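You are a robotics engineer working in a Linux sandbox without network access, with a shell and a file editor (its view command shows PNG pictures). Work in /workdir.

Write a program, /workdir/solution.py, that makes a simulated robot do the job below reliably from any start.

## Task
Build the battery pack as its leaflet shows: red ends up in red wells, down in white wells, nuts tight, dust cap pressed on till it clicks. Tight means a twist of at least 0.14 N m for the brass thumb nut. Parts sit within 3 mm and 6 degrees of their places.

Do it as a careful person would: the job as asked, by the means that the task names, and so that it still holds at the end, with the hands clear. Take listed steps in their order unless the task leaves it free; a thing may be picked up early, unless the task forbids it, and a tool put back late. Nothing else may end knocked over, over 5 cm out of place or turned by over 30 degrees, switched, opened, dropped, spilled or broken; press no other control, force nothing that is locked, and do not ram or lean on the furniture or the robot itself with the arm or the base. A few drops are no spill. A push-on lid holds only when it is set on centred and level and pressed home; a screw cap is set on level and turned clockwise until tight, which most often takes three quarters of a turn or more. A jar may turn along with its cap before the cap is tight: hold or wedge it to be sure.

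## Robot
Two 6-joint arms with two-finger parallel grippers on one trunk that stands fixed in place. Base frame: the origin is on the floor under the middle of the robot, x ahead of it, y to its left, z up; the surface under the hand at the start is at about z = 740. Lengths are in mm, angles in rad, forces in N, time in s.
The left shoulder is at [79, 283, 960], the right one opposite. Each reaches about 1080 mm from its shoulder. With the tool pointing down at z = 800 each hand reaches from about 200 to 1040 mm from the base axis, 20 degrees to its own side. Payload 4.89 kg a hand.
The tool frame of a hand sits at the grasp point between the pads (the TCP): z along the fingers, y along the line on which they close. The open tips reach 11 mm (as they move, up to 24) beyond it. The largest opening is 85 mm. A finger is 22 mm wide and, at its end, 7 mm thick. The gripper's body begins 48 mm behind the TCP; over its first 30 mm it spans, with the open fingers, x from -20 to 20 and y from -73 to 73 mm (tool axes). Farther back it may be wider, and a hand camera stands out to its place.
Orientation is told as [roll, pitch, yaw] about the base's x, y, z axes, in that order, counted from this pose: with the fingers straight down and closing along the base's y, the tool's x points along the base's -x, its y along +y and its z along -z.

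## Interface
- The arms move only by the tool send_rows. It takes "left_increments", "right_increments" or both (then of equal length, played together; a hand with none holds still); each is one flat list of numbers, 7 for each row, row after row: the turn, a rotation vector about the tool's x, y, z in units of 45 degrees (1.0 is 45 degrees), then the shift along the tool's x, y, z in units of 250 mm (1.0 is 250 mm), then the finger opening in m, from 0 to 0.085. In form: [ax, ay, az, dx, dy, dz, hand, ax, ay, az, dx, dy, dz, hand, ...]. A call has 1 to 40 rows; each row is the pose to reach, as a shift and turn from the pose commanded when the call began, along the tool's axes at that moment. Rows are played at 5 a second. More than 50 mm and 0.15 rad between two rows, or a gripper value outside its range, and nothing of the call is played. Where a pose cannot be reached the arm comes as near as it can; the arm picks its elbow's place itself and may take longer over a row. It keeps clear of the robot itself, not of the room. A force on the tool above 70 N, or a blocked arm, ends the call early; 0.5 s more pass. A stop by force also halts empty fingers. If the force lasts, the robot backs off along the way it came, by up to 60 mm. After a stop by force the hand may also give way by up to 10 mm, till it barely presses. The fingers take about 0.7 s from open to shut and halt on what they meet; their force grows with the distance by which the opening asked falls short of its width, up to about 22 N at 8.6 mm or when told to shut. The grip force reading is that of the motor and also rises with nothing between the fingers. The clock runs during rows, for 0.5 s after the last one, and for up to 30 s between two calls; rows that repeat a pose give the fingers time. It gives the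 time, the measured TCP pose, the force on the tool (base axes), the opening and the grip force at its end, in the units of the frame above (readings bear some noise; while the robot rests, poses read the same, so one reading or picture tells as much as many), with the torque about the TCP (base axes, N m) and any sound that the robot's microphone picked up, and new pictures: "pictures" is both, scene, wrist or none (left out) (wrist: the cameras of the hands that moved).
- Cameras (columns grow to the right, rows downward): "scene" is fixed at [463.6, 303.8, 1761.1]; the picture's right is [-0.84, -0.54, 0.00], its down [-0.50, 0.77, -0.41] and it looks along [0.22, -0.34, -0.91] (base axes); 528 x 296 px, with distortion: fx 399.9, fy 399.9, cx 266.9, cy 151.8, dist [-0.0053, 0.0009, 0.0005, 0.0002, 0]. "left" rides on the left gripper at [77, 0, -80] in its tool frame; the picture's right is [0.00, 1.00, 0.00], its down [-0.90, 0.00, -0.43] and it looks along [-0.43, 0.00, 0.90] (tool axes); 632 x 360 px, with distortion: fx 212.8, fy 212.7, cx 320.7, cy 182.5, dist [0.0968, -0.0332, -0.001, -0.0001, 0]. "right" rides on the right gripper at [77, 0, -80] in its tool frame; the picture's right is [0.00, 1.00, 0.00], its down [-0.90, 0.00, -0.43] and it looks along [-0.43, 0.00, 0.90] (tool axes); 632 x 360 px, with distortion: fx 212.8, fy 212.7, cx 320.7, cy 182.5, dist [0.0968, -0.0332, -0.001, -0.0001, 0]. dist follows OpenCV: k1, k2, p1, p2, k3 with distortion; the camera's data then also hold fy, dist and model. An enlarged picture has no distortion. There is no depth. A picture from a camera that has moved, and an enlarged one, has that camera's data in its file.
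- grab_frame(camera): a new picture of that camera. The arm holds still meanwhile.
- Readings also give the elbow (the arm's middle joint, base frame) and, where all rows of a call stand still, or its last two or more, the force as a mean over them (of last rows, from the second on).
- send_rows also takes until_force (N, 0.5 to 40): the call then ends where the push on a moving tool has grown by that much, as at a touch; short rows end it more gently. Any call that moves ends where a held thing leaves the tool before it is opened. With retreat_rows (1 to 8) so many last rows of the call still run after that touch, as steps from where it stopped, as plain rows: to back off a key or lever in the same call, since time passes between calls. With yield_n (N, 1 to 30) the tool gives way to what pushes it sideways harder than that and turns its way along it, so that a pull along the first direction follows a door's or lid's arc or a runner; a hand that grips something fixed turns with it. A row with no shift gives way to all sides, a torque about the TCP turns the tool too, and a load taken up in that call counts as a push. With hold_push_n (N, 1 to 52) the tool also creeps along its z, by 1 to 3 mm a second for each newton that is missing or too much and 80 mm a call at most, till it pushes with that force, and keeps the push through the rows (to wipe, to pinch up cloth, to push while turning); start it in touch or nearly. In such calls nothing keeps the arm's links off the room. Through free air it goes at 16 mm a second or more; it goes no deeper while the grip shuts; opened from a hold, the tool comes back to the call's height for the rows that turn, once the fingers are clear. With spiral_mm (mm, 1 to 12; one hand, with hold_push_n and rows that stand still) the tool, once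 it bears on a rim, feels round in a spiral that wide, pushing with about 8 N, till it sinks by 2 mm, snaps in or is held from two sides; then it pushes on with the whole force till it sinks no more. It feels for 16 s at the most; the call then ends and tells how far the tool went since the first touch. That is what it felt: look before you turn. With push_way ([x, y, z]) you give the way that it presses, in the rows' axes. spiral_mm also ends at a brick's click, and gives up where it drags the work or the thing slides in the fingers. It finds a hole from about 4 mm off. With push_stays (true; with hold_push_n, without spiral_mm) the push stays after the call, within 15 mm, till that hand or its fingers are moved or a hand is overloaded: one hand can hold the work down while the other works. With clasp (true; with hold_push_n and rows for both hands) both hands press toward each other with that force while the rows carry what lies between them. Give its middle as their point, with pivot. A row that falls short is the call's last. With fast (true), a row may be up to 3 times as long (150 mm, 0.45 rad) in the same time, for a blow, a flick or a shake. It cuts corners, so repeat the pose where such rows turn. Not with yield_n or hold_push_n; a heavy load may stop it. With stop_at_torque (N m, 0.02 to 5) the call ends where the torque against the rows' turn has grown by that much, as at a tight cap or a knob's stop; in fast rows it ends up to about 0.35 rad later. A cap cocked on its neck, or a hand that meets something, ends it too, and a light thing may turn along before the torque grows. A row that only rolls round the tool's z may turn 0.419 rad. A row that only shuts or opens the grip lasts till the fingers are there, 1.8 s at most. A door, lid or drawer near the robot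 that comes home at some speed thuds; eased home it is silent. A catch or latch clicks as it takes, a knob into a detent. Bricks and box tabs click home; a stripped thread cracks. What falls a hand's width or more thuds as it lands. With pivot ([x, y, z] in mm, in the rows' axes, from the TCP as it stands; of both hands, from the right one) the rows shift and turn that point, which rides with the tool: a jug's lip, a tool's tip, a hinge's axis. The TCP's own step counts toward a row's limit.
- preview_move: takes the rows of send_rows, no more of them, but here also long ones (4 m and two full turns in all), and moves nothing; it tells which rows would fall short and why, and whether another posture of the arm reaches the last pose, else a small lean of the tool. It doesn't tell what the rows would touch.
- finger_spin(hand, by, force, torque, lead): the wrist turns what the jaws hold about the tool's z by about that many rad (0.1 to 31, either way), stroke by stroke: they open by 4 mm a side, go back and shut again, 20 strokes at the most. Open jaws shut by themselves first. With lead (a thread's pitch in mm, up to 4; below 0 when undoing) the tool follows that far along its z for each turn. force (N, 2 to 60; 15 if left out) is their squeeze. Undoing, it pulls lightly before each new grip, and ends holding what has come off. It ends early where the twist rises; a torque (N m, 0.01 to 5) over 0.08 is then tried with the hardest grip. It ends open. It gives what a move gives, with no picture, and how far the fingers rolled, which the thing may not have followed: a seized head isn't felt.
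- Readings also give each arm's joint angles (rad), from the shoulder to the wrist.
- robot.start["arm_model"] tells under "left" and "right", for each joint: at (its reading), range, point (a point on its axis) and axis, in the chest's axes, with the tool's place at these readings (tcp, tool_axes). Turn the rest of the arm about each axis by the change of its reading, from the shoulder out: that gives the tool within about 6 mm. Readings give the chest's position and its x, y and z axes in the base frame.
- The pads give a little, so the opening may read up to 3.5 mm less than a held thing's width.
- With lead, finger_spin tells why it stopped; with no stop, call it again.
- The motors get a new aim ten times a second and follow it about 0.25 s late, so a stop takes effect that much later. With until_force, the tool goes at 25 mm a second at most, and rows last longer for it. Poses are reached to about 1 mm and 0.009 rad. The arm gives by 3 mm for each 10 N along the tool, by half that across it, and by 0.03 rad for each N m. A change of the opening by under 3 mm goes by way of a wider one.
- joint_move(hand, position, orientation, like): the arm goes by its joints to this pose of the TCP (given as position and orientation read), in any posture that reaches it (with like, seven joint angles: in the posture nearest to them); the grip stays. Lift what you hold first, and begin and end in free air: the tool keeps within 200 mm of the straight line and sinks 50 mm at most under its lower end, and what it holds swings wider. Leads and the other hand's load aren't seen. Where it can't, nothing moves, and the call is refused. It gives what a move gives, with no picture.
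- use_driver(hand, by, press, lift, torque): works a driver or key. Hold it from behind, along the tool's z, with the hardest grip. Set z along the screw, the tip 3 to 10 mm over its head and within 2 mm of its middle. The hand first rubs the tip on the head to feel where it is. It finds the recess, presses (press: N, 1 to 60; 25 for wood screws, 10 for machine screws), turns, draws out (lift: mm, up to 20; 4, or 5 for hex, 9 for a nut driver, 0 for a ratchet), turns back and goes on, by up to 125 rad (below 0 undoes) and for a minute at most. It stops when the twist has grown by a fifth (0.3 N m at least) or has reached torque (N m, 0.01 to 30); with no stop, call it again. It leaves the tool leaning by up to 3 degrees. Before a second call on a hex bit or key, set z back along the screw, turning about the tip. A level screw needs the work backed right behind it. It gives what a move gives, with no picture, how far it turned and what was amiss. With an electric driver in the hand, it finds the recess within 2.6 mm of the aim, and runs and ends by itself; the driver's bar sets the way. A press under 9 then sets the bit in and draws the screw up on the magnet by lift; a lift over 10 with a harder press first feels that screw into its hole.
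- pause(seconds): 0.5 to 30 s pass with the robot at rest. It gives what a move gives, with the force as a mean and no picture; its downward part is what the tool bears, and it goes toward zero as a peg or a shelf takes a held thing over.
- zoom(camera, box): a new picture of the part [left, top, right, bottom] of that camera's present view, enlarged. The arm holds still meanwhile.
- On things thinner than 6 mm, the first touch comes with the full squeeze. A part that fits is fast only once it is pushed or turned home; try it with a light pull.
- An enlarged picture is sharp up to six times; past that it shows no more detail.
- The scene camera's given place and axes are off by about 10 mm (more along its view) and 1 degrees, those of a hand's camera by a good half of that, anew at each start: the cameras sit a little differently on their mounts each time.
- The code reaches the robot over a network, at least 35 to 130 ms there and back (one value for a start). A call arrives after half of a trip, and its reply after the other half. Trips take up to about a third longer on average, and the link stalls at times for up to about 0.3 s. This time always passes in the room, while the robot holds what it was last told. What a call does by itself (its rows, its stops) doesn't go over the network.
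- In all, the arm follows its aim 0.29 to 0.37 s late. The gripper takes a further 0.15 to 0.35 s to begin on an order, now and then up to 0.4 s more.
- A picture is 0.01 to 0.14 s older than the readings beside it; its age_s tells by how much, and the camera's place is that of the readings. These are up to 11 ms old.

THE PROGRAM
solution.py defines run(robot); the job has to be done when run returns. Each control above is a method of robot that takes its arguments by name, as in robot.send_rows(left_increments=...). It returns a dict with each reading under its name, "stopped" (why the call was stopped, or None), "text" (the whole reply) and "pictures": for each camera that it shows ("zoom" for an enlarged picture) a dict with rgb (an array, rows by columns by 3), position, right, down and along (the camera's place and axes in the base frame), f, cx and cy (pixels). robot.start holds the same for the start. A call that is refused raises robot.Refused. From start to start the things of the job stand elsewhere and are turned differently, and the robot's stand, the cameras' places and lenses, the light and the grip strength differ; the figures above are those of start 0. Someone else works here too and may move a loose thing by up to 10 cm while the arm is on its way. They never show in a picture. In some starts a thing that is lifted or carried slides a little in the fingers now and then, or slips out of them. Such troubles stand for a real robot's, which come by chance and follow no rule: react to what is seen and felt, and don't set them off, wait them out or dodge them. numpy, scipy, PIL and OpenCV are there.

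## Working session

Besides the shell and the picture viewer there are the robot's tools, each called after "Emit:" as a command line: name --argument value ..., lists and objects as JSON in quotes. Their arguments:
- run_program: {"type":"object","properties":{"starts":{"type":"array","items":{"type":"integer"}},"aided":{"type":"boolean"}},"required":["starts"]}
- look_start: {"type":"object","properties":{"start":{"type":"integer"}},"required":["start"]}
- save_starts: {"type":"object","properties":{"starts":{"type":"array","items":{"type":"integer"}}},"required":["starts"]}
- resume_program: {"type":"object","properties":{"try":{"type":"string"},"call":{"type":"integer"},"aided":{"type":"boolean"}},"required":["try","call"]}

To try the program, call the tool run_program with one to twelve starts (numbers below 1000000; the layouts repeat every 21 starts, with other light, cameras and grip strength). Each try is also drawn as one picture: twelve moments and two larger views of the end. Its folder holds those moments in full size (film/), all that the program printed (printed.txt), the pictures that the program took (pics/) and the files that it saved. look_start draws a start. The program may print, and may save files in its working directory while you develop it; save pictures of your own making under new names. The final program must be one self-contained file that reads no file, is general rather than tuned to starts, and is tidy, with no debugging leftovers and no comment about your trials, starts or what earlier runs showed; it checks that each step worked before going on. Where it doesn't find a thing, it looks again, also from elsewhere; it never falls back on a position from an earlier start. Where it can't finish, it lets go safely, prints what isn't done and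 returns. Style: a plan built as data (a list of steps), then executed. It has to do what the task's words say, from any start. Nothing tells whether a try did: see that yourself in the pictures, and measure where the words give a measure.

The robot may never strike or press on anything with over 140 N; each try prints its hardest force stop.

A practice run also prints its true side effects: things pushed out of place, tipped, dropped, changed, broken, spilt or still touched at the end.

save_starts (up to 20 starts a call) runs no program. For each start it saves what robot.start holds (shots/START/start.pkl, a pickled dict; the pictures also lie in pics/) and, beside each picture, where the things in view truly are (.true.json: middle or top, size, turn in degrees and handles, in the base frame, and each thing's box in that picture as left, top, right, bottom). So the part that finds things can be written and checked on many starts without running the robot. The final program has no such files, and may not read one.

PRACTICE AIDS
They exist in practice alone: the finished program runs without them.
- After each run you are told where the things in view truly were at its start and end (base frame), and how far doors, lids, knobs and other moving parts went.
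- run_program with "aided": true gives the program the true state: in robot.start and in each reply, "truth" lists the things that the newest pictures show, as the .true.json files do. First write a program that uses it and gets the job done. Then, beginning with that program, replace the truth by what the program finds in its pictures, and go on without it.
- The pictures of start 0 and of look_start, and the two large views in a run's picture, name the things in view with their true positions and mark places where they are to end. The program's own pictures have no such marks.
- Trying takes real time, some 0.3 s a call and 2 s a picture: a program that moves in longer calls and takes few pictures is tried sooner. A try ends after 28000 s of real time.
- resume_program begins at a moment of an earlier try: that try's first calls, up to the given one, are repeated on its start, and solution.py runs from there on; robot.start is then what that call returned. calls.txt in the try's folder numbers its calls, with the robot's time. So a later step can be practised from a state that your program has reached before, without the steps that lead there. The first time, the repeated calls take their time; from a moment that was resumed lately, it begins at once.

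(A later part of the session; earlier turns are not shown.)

Emit:
run_program --starts '[37,35,31,36,38,40]' --aided true

```text
start 37: the program ran to its end; ended at 3819 s after 1738 calls; force stops 0; side effects: none; picture: runs/028_start37/film.png
truly, at the start (base frame, mm): pack case middle [766.0, 113.0, 793.0], turned 170.0 degrees; purple cell middle [856.0, 272.0, 775.0], turned -152.0 degrees; purple cell middle [728.0, 280.0, 780.0], turned -46.0 degrees; purple cell middle [733.0, 25.0, 775.0], turned 91.0 degrees; purple cell middle [785.0, 326.0, 780.0], turned 54.0 degrees; purple cell middle [813.0, 7.0, 775.0], turned -176.0 degrees; purple cell middle [625.0, -87.0, 775.0], turned -93.0 degrees; green monitor board middle [928.0, 290.0, 777.0], turned -75.0 degrees; white sleeve middle [675.0, 369.0, 756.0], turned 63.0 degrees; white sleeve middle [623.0, -49.0, 756.0], turned -29.0 degrees; orange cell grid middle [591.0, 83.0, 744.0], turned -92.0 degrees; blue contact board middle [811.0, -123.0, 744.0], turned 104.0 degrees; grey pack lid middle [898.0, -115.0, 748.0], turned -90.0 degrees; brass thumb nut middle [684.0, -295.0, 746.0], turned -139.0 degrees; brass thumb nut middle [676.0, -121.0, 746.0], turned -150.0 degrees; red dust cap middle [691.0, -68.0, 747.0], turned -40.0 degrees
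truly, at the end (base frame, mm): pack case middle [810.0, 68.0, 793.0], turned 120.0 degrees; purple cell middle [838.0, 56.0, 780.0], turned 117.0 degrees; purple cell middle [782.0, 81.0, 780.0], turned -116.0 degrees; purple cell middle [813.0, 99.0, 780.0], turned 41.0 degrees; purple cell middle [807.0, 37.0, 780.0], turned -2.0 degrees; purple cell middle [826.0, 78.0, 780.0], turned 178.0 degrees; purple cell middle [794.0, 59.0, 780.0], turned -164.0 degrees; green monitor board middle [473.0, -80.0, 743.0], turned 120.0 degrees; white sleeve middle [675.0, 369.0, 756.0], turned 63.0 degrees; white sleeve middle [623.0, -49.0, 756.0], turned -29.0 degrees; orange cell grid middle [591.0, 83.0, 744.0], turned -92.0 degrees; blue contact board middle [811.0, -123.0, 744.0], turned 104.0 degrees; grey pack lid middle [898.0, -115.0, 748.0], turned -90.0 degrees; brass thumb nut middle [684.0, -295.0, 746.0], turned -139.0 degrees; brass thumb nut middle [676.0, -121.0, 746.0], turned -150.0 degrees; red dust cap middle [691.0, -68.0, 747.0], turned -40.0 degrees
cell 4: the cell slipped out of the fingers
monitor board: injected
monitor board: the fingers met something beside the monitor board
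monitor board: the monitor board slipped out of the fingers
monitor board: the monitor board slipped out of the fingers
monitor board: no monitor board could be taken up
monitor board: no monitor board could be taken up
monitor board: the monitor board slipped out of the fingers
monitor board: no monitor board could be taken up
monitor board: out of development time
Not done: monitor board, sleeve 1, sleeve 2, cell grid, contact board, lid, thumb nut 1, thumb nut 2, snug nut 2, snug nut 1, tighten nut 1, tighten nut 2, retighten nut 1, dust cap

start 35: the program ran to its end; ended at 2037 s after 922 calls; force stops 0; side effects: none; picture: runs/028_start35/film.png
truly, at the start (base frame, mm): pack case middle [581.0, 128.0, 793.0], turned 71.0 degrees; purple cell middle [799.0, -94.0, 775.0], turned 59.0 degrees; purple cell middle [692.0, 200.0, 780.0], turned -40.0 degrees; purple cell middle [677.0, 93.0, 775.0], turned -11.0 degrees; purple cell middle [744.0, 252.0, 780.0], turned 60.0 degrees; purple cell middle [721.0, 74.0, 775.0], turned -22.0 degrees; purple cell middle [777.0, -40.0, 775.0], turned 159.0 degrees; green monitor board middle [825.0, 256.0, 777.0], turned -59.0 degrees; white sleeve middle [634.0, 259.0, 756.0], turned 55.0 degrees; white sleeve middle [812.0, 52.0, 756.0], turned -180.0 degrees; orange cell grid middle [560.0, -32.0, 744.0], turned -120.0 degrees; blue contact board middle [791.0, -363.0, 744.0], turned 100.0 degrees; grey pack lid middle [845.0, -209.0, 748.0], turned -105.0 degrees; brass thumb nut middle [895.0, -74.0, 746.0], turned 24.0 degrees; brass thumb nut middle [768.0, -255.0, 746.0], turned 144.0 degrees; red dust cap middle [707.0, -48.0, 747.0], turned 146.0 degrees
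truly, at the end (base frame, mm): pack case middle [681.0, 47.0, 793.0], turned -107.0 degrees; purple cell middle [656.0, 28.0, 780.0], turned -64.0 degrees; purple cell middle [670.0, 76.0, 780.0], turned -77.0 degrees; purple cell middle [698.0, 42.0, 780.0], turned -98.0 degrees; purple cell middle [691.0, 18.0, 780.0], turned -51.0 degrees; purple cell middle [705.0, 65.0, 780.0], turned -94.0 degrees; purple cell middle [663.0, 52.0, 780.0], turned 58.0 degrees; green monitor board middle [681.0, 47.0, 777.0], turned 74.0 degrees; white sleeve middle [695.0, 93.0, 776.0], turned -97.0 degrees; white sleeve middle [667.0, 1.0, 776.0], turned 86.0 degrees; orange cell grid middle [681.0, 47.0, 796.0], turned 73.0 degrees; blue contact board middle [681.0, 47.0, 819.0], turned 73.0 degrees; grey pack lid middle [681.0, 47.0, 831.0], turned 73.0 degrees; brass thumb nut middle [667.0, 1.0, 837.0], turned 64.0 degrees; brass thumb nut middle [694.0, 93.0, 837.0], turned 119.0 degrees; red dust cap middle [681.0, 47.0, 838.0], turned 73.0 degrees
monitor board: injected
monitor board: the fingers met something beside the monitor board
monitor board: the monitor board does not go in
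sleeve 2: the sleeve has slid in the fingers
The battery pack is built.

start 31: the program ran to its end; ended at 1790 s after 771 calls; force stops 0; side effects: none; picture: runs/028_start31/film.png
truly, at the start (base frame, mm): pack case middle [785.0, 26.0, 793.0], turned -102.0 degrees; purple cell middle [685.0, -11.0, 775.0], turned -107.0 degrees; purple cell middle [653.0, 282.0, 780.0], turned -37.0 degrees; purple cell middle [631.0, 166.0, 775.0], turned -126.0 degrees; purple cell middle [703.0, 336.0, 780.0], turned 63.0 degrees; purple cell middle [713.0, 76.0, 775.0], turned -166.0 degrees; purple cell middle [755.0, 125.0, 775.0], turned -63.0 degrees; green monitor board middle [851.0, 296.0, 777.0], turned -101.0 degrees; white sleeve middle [684.0, 161.0, 756.0], turned 60.0 degrees; white sleeve middle [888.0, 15.0, 756.0], turned -141.0 degrees; orange cell grid middle [573.0, 35.0, 744.0], turned -149.0 degrees; blue contact board middle [785.0, -129.0, 744.0], turned -108.0 degrees; grey pack lid middle [898.0, -138.0, 748.0], turned -92.0 degrees; brass thumb nut middle [782.0, -309.0, 746.0], turned 103.0 degrees; brass thumb nut middle [774.0, -241.0, 746.0], turned 57.0 degrees; red dust cap middle [694.0, -144.0, 747.0], turned 87.0 degrees
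truly, at the end (base frame, mm): pack case middle [746.0, 98.0, 793.0], turned -64.0 degrees; purple cell middle [741.0, 68.0, 780.0], turned -145.0 degrees; purple cell middle [730.0, 91.0, 780.0], turned -96.0 degrees; purple cell middle [719.0, 113.0, 780.0], turned -174.0 degrees; purple cell middle [752.0, 129.0, 780.0], turned -5.0 degrees; purple cell middle [774.0, 84.0, 780.0], turned -100.0 degrees; purple cell middle [762.0, 106.0, 780.0], turned -115.0 degrees; green monitor board middle [746.0, 98.0, 777.0], turned 116.0 degrees; white sleeve middle [726.0, 141.0, 776.0], turned -163.0 degrees; white sleeve middle [767.0, 55.0, 776.0], turned -38.0 degrees; orange cell grid middle [747.0, 98.0, 796.0], turned -64.0 degrees; blue contact board middle [746.0, 99.0, 819.0], turned -64.0 degrees; grey pack lid middle [747.0, 99.0, 831.0], turned 116.0 degrees; brass thumb nut middle [726.0, 142.0, 837.0], turned 33.0 degrees; brass thumb nut middle [767.0, 55.0, 837.0], turned 88.0 degrees; red dust cap middle [747.0, 99.0, 838.0], turned 116.0 degrees
monitor board: injected
monitor board: the fingers met something beside the monitor board
monitor board: the case is not where it was
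draw test: the case is not where it was
tighten nut 1: the nut is not tight yet
tighten nut 1: the nut is not tight yet
The battery pack is built.

start 36: the program ran to its end; ended at 2411 s after 1093 calls; force stops 0; side effects: none; picture: runs/028_start36/film.png
truly, at the start (base frame, mm): pack case middle [790.0, 43.0, 793.0], turned 177.0 degrees; purple cell middle [681.0, 209.0, 775.0], turned 78.0 degrees; purple cell middle [728.0, 324.0, 780.0], turned -33.0 degrees; purple cell middle [886.0, 384.0, 775.0], turned 26.0 degrees; purple cell middle [774.0, 382.0, 780.0], turned 67.0 degrees; purple cell middle [897.0, 25.0, 775.0], turned 121.0 degrees; purple cell middle [949.0, 322.0, 775.0], turned 172.0 degrees; green monitor board middle [864.0, 285.0, 777.0], turned -109.0 degrees; white sleeve middle [944.0, 51.0, 756.0], turned -178.0 degrees; white sleeve middle [921.0, 220.0, 764.0], turned 0.0 degrees; orange cell grid middle [777.0, 160.0, 744.0], turned 157.0 degrees; blue contact board middle [763.0, -99.0, 744.0], turned 107.0 degrees; grey pack lid middle [886.0, -96.0, 748.0], turned -107.0 degrees; brass thumb nut middle [592.0, 40.0, 746.0], turned 104.0 degrees; brass thumb nut middle [714.0, -209.0, 746.0], turned -59.0 degrees; red dust cap middle [1008.0, -177.0, 747.0], turned 113.0 degrees
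truly, at the end (base frame, mm): pack case middle [830.0, 11.0, 793.0], turned 125.0 degrees; purple cell middle [816.0, 1.0, 780.0], turned 25.0 degrees; purple cell middle [801.0, 21.0, 780.0], turned -88.0 degrees; purple cell middle [831.0, 42.0, 780.0], turned -71.0 degrees; purple cell middle [831.0, -20.0, 780.0], turned -28.0 degrees; purple cell middle [845.0, 21.0, 780.0], turned 157.0 degrees; green monitor board middle [831.0, 11.0, 777.0], turned 125.0 degrees; white sleeve middle [803.0, 50.0, 776.0], turned 159.0 degrees; white sleeve middle [858.0, -28.0, 776.0], turned -109.0 degrees; orange cell grid middle [831.0, 11.0, 796.0], turned 125.0 degrees; blue contact board middle [831.0, 11.0, 819.0], turned 125.0 degrees; grey pack lid middle [831.0, 11.0, 831.0], turned 126.0 degrees; brass thumb nut middle [803.0, 50.0, 837.0], turned 78.0 degrees; brass thumb nut middle [858.0, -28.0, 837.0], turned -85.0 degrees; red dust cap middle [831.0, 11.0, 838.0], turned 125.0 degrees; white face cover middle [473.0, -615.0, 747.0], turned -90.0 degrees
cell 3: the cell slipped out of the fingers
cell 3: the fingers met something beside the cell
cell 3: the fingers met something beside the cell
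cell 3: the fingers met something beside the cell
monitor board: injected
monitor board: the fingers met something beside the monitor board
monitor board: the case is not where it was
tighten nut 1: the nut is not tight yet
The battery pack is built.

start 38: the program ran to its end; ended at 1743 s after 781 calls; force stops 0; side effects: none; picture: runs/028_start38/film.png
truly, at the start (base frame, mm): pack case middle [475.0, 156.0, 793.0], turned 13.0 degrees; purple cell middle [583.0, 81.0, 775.0], turned -166.0 degrees; purple cell middle [596.0, 203.0, 780.0], turned -41.0 degrees; purple cell middle [656.0, -15.0, 775.0], turned -11.0 degrees; purple cell middle [649.0, 254.0, 780.0], turned 59.0 degrees; purple cell middle [586.0, 4.0, 775.0], turned -155.0 degrees; purple cell middle [490.0, 60.0, 775.0], turned -90.0 degrees; green monitor board middle [739.0, 246.0, 777.0], turned -85.0 degrees; white sleeve middle [619.0, -42.0, 756.0], turned 68.0 degrees; white sleeve middle [550.0, 259.0, 756.0], turned 164.0 degrees; orange cell grid middle [675.0, -356.0, 744.0], turned -20.0 degrees; blue contact board middle [684.0, -132.0, 744.0], turned -87.0 degrees; grey pack lid middle [484.0, -237.0, 748.0], turned 157.0 degrees; brass thumb nut middle [697.0, 37.0, 746.0], turned 164.0 degrees; brass thumb nut middle [616.0, -214.0, 746.0], turned -158.0 degrees; red dust cap middle [425.0, -74.0, 747.0], turned 113.0 degrees
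truly, at the end (base frame, mm): pack case middle [434.0, 95.0, 793.0], turned 92.0 degrees; purple cell middle [453.0, 70.0, 780.0], turned -54.0 degrees; purple cell middle [417.0, 69.0, 780.0], turned 64.0 degrees; purple cell middle [451.0, 120.0, 780.0], turned 109.0 degrees; purple cell middle [415.0, 119.0, 780.0], turned 147.0 degrees; purple cell middle [416.0, 94.0, 780.0], turned -96.0 degrees; purple cell middle [451.0, 95.0, 780.0], turned 147.0 degrees; green monitor board middle [434.0, 94.0, 777.0], turned -89.0 degrees; white sleeve middle [432.0, 143.0, 776.0], turned -167.0 degrees; white sleeve middle [435.0, 47.0, 776.0], turned -100.0 degrees; orange cell grid middle [434.0, 95.0, 796.0], turned 91.0 degrees; blue contact board middle [434.0, 94.0, 819.0], turned -88.0 degrees; grey pack lid middle [434.0, 94.0, 831.0], turned -88.0 degrees; brass thumb nut middle [432.0, 143.0, 837.0], turned 136.0 degrees; brass thumb nut middle [435.0, 47.0, 837.0], turned -166.0 degrees; red dust cap middle [434.0, 94.0, 838.0], turned 91.0 degrees
monitor board: injected
monitor board: the fingers met something beside the monitor board
tighten nut 1: the nut is not tight yet
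The battery pack is built.

start 40: the program ran to its end; ended at 1940 s after 911 calls; force stops 0; side effects: none; picture: runs/028_start40/film.png
truly, at the start (base frame, mm): pack case middle [588.0, 144.0, 793.0], turned -28.0 degrees; purple cell middle [693.0, 226.0, 775.0], turned -161.0 degrees; purple cell middle [655.0, 353.0, 780.0], turned -58.0 degrees; purple cell middle [590.0, -3.0, 775.0], turned 128.0 degrees; purple cell middle [721.0, 386.0, 780.0], turned 42.0 degrees; purple cell middle [481.0, 317.0, 775.0], turned -37.0 degrees; purple cell middle [693.0, 34.0, 775.0], turned 127.0 degrees; green monitor board middle [845.0, 339.0, 777.0], turned -94.0 degrees; white sleeve middle [783.0, -104.0, 764.0], turned -31.0 degrees; white sleeve middle [766.0, -64.0, 764.0], turned 156.0 degrees; orange cell grid middle [672.0, -97.0, 744.0], turned 74.0 degrees; blue contact board middle [796.0, -89.0, 744.0], turned -71.0 degrees; grey pack lid middle [803.0, 54.0, 748.0], turned -46.0 degrees; brass thumb nut middle [758.0, -310.0, 746.0], turned 90.0 degrees; brass thumb nut middle [682.0, -263.0, 746.0], turned 120.0 degrees; red dust cap middle [912.0, -241.0, 747.0], turned 54.0 degrees
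truly, at the end (base frame, mm): pack case middle [546.0, 194.0, 793.0], turned -82.0 degrees; purple cell middle [567.0, 171.0, 780.0], turned 82.0 degrees; purple cell middle [561.0, 221.0, 780.0], turned 177.0 degrees; purple cell middle [525.0, 216.0, 780.0], turned 77.0 degrees; purple cell middle [528.0, 192.0, 780.0], turned -53.0 degrees; purple cell middle [532.0, 167.0, 780.0], turned -115.0 degrees; purple cell middle [564.0, 196.0, 780.0], turned 20.0 degrees; green monitor board middle [546.0, 194.0, 777.0], turned -82.0 degrees; white sleeve middle [539.0, 241.0, 776.0], turned 85.0 degrees; white sleeve middle [552.0, 147.0, 776.0], turned -118.0 degrees; orange cell grid middle [546.0, 194.0, 796.0], turned 97.0 degrees; blue contact board middle [546.0, 194.0, 819.0], turned 98.0 degrees; grey pack lid middle [546.0, 194.0, 831.0], turned -82.0 degrees; brass thumb nut middle [540.0, 241.0, 837.0], turned 28.0 degrees; brass thumb nut middle [552.0, 146.0, 837.0], turned -168.0 degrees; red dust cap middle [546.0, 194.0, 838.0], turned 98.0 degrees
monitor board: injected
monitor board: the fingers met something beside the monitor board
tighten nut 1: the nut is not tight yet
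The battery pack is built.
```

```bash
cd /workdir; for s in 35 31 36 38 40; do echo "--- $s"; grep "REL\|pressed\|twisted\|PRINT" runs/028_start$s/log.txt | cut -c1-200; done
```

```text
--- 35
 521.3 c276 PRINT monitor board: injected
 596.5 c310 PRINT monitor board: the fingers met something beside the monitor board
 981.6 c491 PRINT monitor board: the monitor board does not go in
1166.4 c589 PRINT sleeve 2: the sleeve has slid in the fingers
1801.8 c801 REL snug nut 2 case [678.0, 50.0, 793.0] -104.0 nuts [(12, 837.0), (229, 837.0)]
1841.1 c812 REL snug nut 1 case [677.0, 50.0, 793.0] -104.0 nuts [(215, 837.0), (230, 837.0)]
1853.9 c819 pressed -0.49672642550274304 [0.11 0.12 0.05] [-5.1  3.3 29.7]
1861.1 c820 twisted stopped in row 24 (left hand): the torque grew by the amount asked; the commanded pose is now the measured one [ 0.02  0.   -0.08] [0.2 0.7 2.8] 9.1
1866.2 c824 REL tighten nut 1 case [679.0, 49.0, 793.0] -104.0 nuts [(172, 837.0), (230, 837.0)]
1880.2 c831 pressed -0.5957349432212595 [ 0.07  0.25 -0.06] [-6.4  2.6 27.8]
1884.5 c832 twisted stopped in row 11 (left hand): the torque grew by the amount asked; the commanded pose is now the measured one [-0.01  0.01 -0.02] [1.4 0.  2. ] 9.7
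1889.7 c836 REL tighten nut 2 case [679.0, 49.0, 793.0] -105.0 nuts [(172, 837.0), (228, 837.0)]
1901.9 c843 pressed -0.4966447783392596 [0.13 0.24 0.05] [-5.8  3.8 30.4]
1903.0 c844 twisted stopped in row 3 (left hand): the torque grew by the amount asked; the commanded pose is now the measured one [ 0.01  0.03 -0.07] [0.3 0.3 2.6] 8.3
1908.1 c848 REL retighten nut 1 case [679.0, 49.0, 793.0] -105.0 nuts [(173, 837.0), (228, 837.0)]
1959.1 c876 pressed [ 1.83 -0.35 -1.  ] [-4.7 -2.3 23.4]
1990.8 c894 REL probe 48.0 0.14 True F 24.1 case [680.0, 49.0, 793.0] -105.0 nuts [(172, 837.0), (228, 837.0)]
1999.5 c899 REL probe 48.0 0.17 False F 23.9 case [680.0, 48.0, 793.0] -105.0 nuts [(171, 837.0), (227, 837.0)]
2017.7 c912 REL probe -48.0 0.14 True F 23.7 case [680.0, 48.0, 793.0] -106.0 nuts [(171, 837.0), (227, 837.0)]
2026.8 c917 REL probe -48.0 0.17 False F 23.9 case [681.0, 47.0, 793.0] -107.0 nuts [(171, 837.0), (226, 837.0)]
2037.1 c922 PRINT The battery pack is built.
--- 31
 486.9 c257 PRINT monitor board: injected
 561.6 c291 PRINT monitor board: the fingers met something beside the monitor board
 609.6 c309 PRINT monitor board: the case is not where it was
 808.8 c397 PRINT draw test: the case is not where it was
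1507.8 c629 REL snug nut 2 case [743.0, 99.0, 793.0] -61.0 nuts [(61, 837.0), (154, 837.0)]
1549.5 c640 REL snug nut 1 case [743.0, 99.0, 793.0] -61.0 nuts [(242, 837.0), (153, 837.0)]
1561.5 c647 pressed -0.5964900336339269 [ 0.01  0.17 -0.03] [-5.8  2.2 28.2]
1567.9 c648 twisted None [0.1  0.15 0.07] [-2.6  0.3 29.8] 8.7
1573.2 c651 PRINT tighten nut 1: the nut is not tight yet
1591.0 c661 pressed -0.3966599368068273 [ 0.06  0.21 -0.01] [-7.4  2.4 32.5]
1597.5 c662 twisted None [-0.06  0.35  0.16] [-3.   0.4 33.2] 9.2
1602.5 c665 PRINT tighten nut 1: the nut is not tight yet
1620.0 c675 pressed -0.6964221280475158 [ 0.1   0.37 -0.03] [-10.    2.   34.3]
1626.3 c676 twisted stopped in row 19 (left hand): the torque grew by the amount asked; the commanded pose is now the measured one [-0.02  0.13 -0.01] [-2.   0.7  2.3] 8.6
1631.5 c680 REL tighten nut 1 case [745.0, 99.0, 793.0] -63.0 nuts [(105, 837.0), (153, 837.0)]
1644.7 c687 pressed -0.5961158394338781 [ 0.06  0.26 -0.01] [-7.   3.1 29.9]
1647.8 c688 twisted stopped in row 7 (left hand): the torque grew by the amount asked; the commanded pose is now the measured one [ 0.03  0.02 -0.02] [-0.5 -0.7  2.3] 8.8
1653.0 c692 REL tighten nut 2 case [746.0, 98.0, 793.0] -63.0 nuts [(105, 837.0), (153, 837.0)]
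1664.4 c698 pressed -0.7962152558850448 [-0.03  0.31 -0.04] [-6.4  1.8 29.5]
1669.0 c699 twisted stopped in row 11 (left hand): the torque grew by the amount asked; the commanded pose is now the measured one [0.   0.08 0.  ] [-3.1  0.7  3.7] 8.8
1674.2 c703 REL retighten nut 1 case [747.0, 98.0, 793.0] -63.0 nuts [(98, 837.0), (152, 837.0)]
1713.9 c725 pressed [ 1.12 -0.89 -1.1 ] [-1.2  2.5 13.4]
1743.0 c743 REL probe 48.0 0.14 True F 24.1 case [747.0, 98.0, 793.0] -64.0 nuts [(99, 837.0), (153, 837.0)]
1752.3 c748 REL probe 48.0 0.17 False F 24.1 case [746.0, 98.0, 793.0] -64.0 nuts [(97, 837.0), (153, 837.0)]
1769.6 c761 REL probe -48.0 0.14 True F 24.0 case [746.0, 98.0, 793.0] -64.0 nuts [(97, 837.0), (153, 837.0)]
1778.6 c766 REL probe -48.0 0.17 False F 23.6 case [746.0, 98.0, 793.0] -64.0 nuts [(97, 837.0), (152, 837.0)]
1789.8 c771 PRINT The battery pack is built.
--- 36
 244.0 c138 PRINT cell 3: the cell slipped out of the fingers
 321.2 c172 PRINT cell 3: the fingers met something beside the cell
 337.2 c183 PRINT cell 3: the fingers met something beside the cell
 353.1 c194 PRINT cell 3: the fingers met something beside the cell
 933.7 c468 PRINT monitor board: injected
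1021.5 c507 PRINT monitor board: the fingers met something beside the monitor board
1053.2 c523 PRINT monitor board: the case is not where it was
2107.9 c937 REL snug nut 2 case [829.0, 12.0, 793.0] 129.0 nuts [(212, 837.0), (150, 837.0)]
2149.0 c948 REL snug nut 1 case [829.0, 11.0, 793.0] 129.0 nuts [(44, 837.0), (150, 837.0)]
2161.6 c955 pressed -0.29883334841849774 [ 0.08  0.23 -0.06] [-5.6  3.2 28. ]
2167.4 c956 twisted None [0.   0.33 0.13] [-3.2 -1.  30. ] 9.8
2172.6 c959 PRINT tighten nut 1: the nut is not tight yet
2190.7 c969 pressed -0.2991511549863617 [ 0.08  0.16 -0.01] [-5.6  2.9 32.7]
2195.9 c970 twisted stopped in row 13 (left hand): the torque grew by the amount asked; the commanded pose is now the measured one [0.   0.06 0.  ] [-0.8  1.   4.6] 10.0
2201.1 c974 REL tighten nut 1 case [831.0, 11.0, 793.0] 128.0 nuts [(323, 837.0), (150, 837.0)]
2214.1 c981 pressed -0.5934529461553666 [0.02 0.12 0.02] [-1.4  0.9 30.9]
2215.2 c982 twisted stopped in row 3 (left hand): the torque grew by the amount asked; the commanded pose is now the measured one [-0.03  0.04 -0.01] [-0.3 -0.7  4. ] 10.1
2220.3 c986 REL tighten nut 2 case [831.0, 11.0, 793.0] 128.0 nuts [(323, 837.0), (150, 837.0)]
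2233.1 c993 pressed -0.5995003252430706 [ 0.03  0.2  -0.03] [-6.5  1.7 28.5]
2237.1 c994 twisted stopped in row 11 (left hand): the torque grew by the amount asked; the commanded pose is now the measured one [ 0.07  0.07 -0.04] [-0.3 -0.1  3. ] 9.2
2242.3 c998 REL retighten nut 1 case [831.0, 10.0, 793.0] 128.0 nuts [(314, 837.0), (150, 837.0)]
2329.2 c1039 pressed [ 0.18  0.49 -1.01] [-3.5  2.  22.9]
2350.8 c1055 REL probe 48.0 0.14 True F 24.0 case [831.0, 10.0, 793.0] 128.0 nuts [(314, 837.0), (150, 837.0)]
2358.0 c1060 REL probe 48.0 0.17 True F 24.3 case [831.0, 10.0, 793.0] 128.0 nuts [(314, 837.0), (150, 837.0)]
2366.3 c1065 REL probe 48.0 0.2 False F 23.3 case [830.0, 11.0, 793.0] 126.0 nuts [(313, 837.0), (150, 837.0)]
2384.4 c1078 REL probe -48.0 0.14 True F 23.9 case [830.0, 11.0, 793.0] 126.0 nuts [(313, 837.0), (150, 837.0)]
2390.4 c1083 REL probe -48.0 0.17 True F 23.9 case [830.0, 11.0, 793.0] 126.0 nuts [(313, 837.0), (150, 837.0)]
2398.5 c1088 REL probe -48.0 0.2 False F 23.7 case [830.0, 11.0, 793.0] 125.0 nuts [(313, 837.0), (150, 837.0)]
2411.0 c1093 PRINT The battery pack is built.
--- 38
 480.3 c260 PRINT monitor board: injected
 562.1 c297 PRINT monitor board: the fingers met something beside the monitor board
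1466.4 c632 REL snug nut 2 case [430.0, 96.0, 793.0] 99.0 nuts [(312, 837.0), (101, 837.0)]
1508.7 c643 REL snug nut 1 case [430.0, 96.0, 793.0] 99.0 nuts [(141, 837.0), (101, 837.0)]
1523.0 c650 pressed -0.49664975458904337 [ 0.05  0.2  -0.04] [-7.1  3.1 32.6]
1528.8 c651 twisted None [0.02 0.17 0.2 ] [-2.4 -0.3 27.5] 10.1
1533.8 c654 PRINT tighten nut 1: the nut is not tight yet
1551.9 c664 pressed -1.4967430631735397 [0.01 0.19 0.04] [-7.8  1.3 31.1]
1553.0 c665 twisted stopped in row 3 (left hand): the torque grew by the amount asked; the commanded pose is now the measured one [ 0.03  0.01 -0.01] [ 1.1 -0.2  1.7] 9.8
1558.2 c669 REL tighten nut 1 case [431.0, 96.0, 793.0] 98.0 nuts [(83, 837.0), (101, 837.0)]
1571.1 c676 pressed -0.5956720680163698 [ 0.02  0.1  -0.01] [-5.2  3.  29.9]
1572.3 c677 twisted stopped in row 3 (left hand): the torque grew by the amount asked; the commanded pose is now the measured one [ 0.02 -0.01  0.02] [-0.5  0.1  1.2] 10.0
1577.6 c681 REL tighten nut 2 case [432.0, 95.0, 793.0] 98.0 nuts [(83, 837.0), (101, 837.0)]
1590.2 c688 pressed -0.6970267988061778 [ 0.07  0.06 -0.05] [-7.1  3.1 28.5]
1598.7 c689 twisted stopped in row 24 (left hand): the torque grew by the amount asked; the commanded pose is now the measured one [ 0.03  0.03 -0.05] [-0.3  0.8  2.6] 8.3
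1604.1 c693 REL retighten nut 1 case [432.0, 95.0, 793.0] 97.0 nuts [(57, 837.0), (101, 837.0)]
1644.7 c715 pressed [-0.16 -0.29 -1.1 ] [-1.   0.2  1.7]
1672.5 c733 REL probe 48.0 0.14 True F 32.2 case [431.0, 96.0, 793.0] 95.0 nuts [(57, 837.0), (102, 837.0)]
1679.3 c738 REL probe 48.0 0.17 True F 32.0 case [431.0, 96.0, 793.0] 95.0 nuts [(53, 837.0), (102, 837.0)]
1687.8 c743 REL probe 48.0 0.2 True F 31.2 case [431.0, 96.0, 793.0] 95.0 nuts [(46, 837.0), (102, 837.0)]
1696.4 c748 REL probe 48.0 0.23 True F 31.8 case [432.0, 95.0, 793.0] 94.0 nuts [(44, 837.0), (102, 837.0)]
1713.8 c761 REL probe -48.0 0.14 True F 31.8 case [432.0, 95.0, 793.0] 94.0 nuts [(44, 837.0), (102, 837.0)]
1719.6 c766 REL probe -48.0 0.17 True F 31.5 case [432.0, 95.0, 793.0] 94.0 nuts [(44, 837.0), (103, 837.0)]
1725.2 c771 REL probe -48.0 0.2 True F 31.6 case [432.0, 95.0, 793.0] 94.0 nuts [(45, 837.0), (103, 837.0)]
1732.2 c776 REL probe -48.0 0.23 True F 31.8 case [434.0, 95.0, 793.0] 92.0 nuts [(44, 837.0), (102, 837.0)]
1743.0 c781 PRINT The battery pack is built.
--- 40
 491.3 c280 PRINT monitor board: injected
 566.4 c315 PRINT monitor board: the fingers met something beside the monitor board
1555.5 c710 REL snug nut 2 case [546.0, 192.0, 793.0] -75.0 nuts [(91, 837.0), (275, 837.0)]
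1598.4 c721 REL snug nut 1 case [545.0, 193.0, 793.0] -75.0 nuts [(251, 837.0), (275, 837.0)]
1611.2 c728 pressed -0.4936061349733336 [0.01 0.22 0.  ] [-6.5  2.1 30.7]
1616.8 c729 twisted None [-0.04  0.24  0.13] [-3.2 -2.  30.2] 9.0
1621.8 c732 PRINT tighten nut 1: the nut is not tight yet
1638.5 c742 pressed -0.6931252835697705 [ 0.    0.26 -0.01] [-4.7 -0.2 34.5]
1645.0 c743 twisted stopped in row 25 (left hand): the torque grew by the amount asked; the commanded pose is now the measured one [ 0.03 -0.01  0.  ] [0.6 0.8 3.2] 8.7
1650.0 c747 REL tighten nut 1 case [547.0, 193.0, 793.0] -76.0 nuts [(139, 837.0), (275, 837.0)]
1662.9 c754 pressed -0.5998223811519665 [0.08 0.19 0.05] [-3.8  0.9 30.2]
1664.0 c755 twisted stopped in row 3 (left hand): the torque grew by the amount asked; the commanded pose is now the measured one [ 0.    0.   -0.01] [ 0.5 -0.4  1.8] 10.2
1669.0 c759 REL tighten nut 2 case [547.0, 193.0, 793.0] -76.0 nuts [(139, 837.0), (275, 837.0)]
1681.0 c766 pressed -0.792466198129091 [ 0.07  0.19 -0.04] [-5.6  0.4 29.7]
1687.4 c767 twisted stopped in row 16 (left hand): the torque grew by the amount asked; the commanded pose is now the measured one [0.03 0.   0.  ] [0.5 1.4 1.6] 9.1
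1692.4 c771 REL retighten nut 1 case [547.0, 193.0, 793.0] -77.0 nuts [(122, 837.0), (275, 837.0)]
1852.0 c847 pressed [-0.01  0.32 -0.6 ] [-2.8  1.9  1. ]
1872.8 c863 REL probe 48.0 0.14 True F 34.5 case [548.0, 192.0, 793.0] -77.0 nuts [(121, 837.0), (275, 837.0)]
1878.9 c868 REL probe 48.0 0.17 True F 34.9 case [547.0, 192.0, 793.0] -78.0 nuts [(118, 837.0), (276, 837.0)]
1884.2 c873 REL probe 48.0 0.2 True F 34.8 case [547.0, 192.0, 793.0] -78.0 nuts [(117, 837.0), (276, 837.0)]
1891.9 c878 REL probe 48.0 0.23 True F 34.9 case [547.0, 192.0, 793.0] -78.0 nuts [(110, 837.0), (276, 837.0)]
1908.5 c891 REL probe -48.0 0.14 True F 34.8 case [547.0, 192.0, 793.0] -78.0 nuts [(110, 837.0), (276, 837.0)]
1914.6 c896 REL probe -48.0 0.17 True F 34.5 case [548.0, 191.0, 793.0] -80.0 nuts [(110, 837.0), (276, 837.0)]
1922.2 c901 REL probe -48.0 0.2 True F 35.2 case [547.0, 192.0, 793.0] -81.0 nuts [(111, 837.0), (276, 837.0)]
1930.0 c906 REL probe -48.0 0.23 True F 34.7 case [546.0, 194.0, 793.0] -82.0 nuts [(110, 837.0), (274, 837.0)]
1940.0 c911 PRINT The battery pack is built.
```

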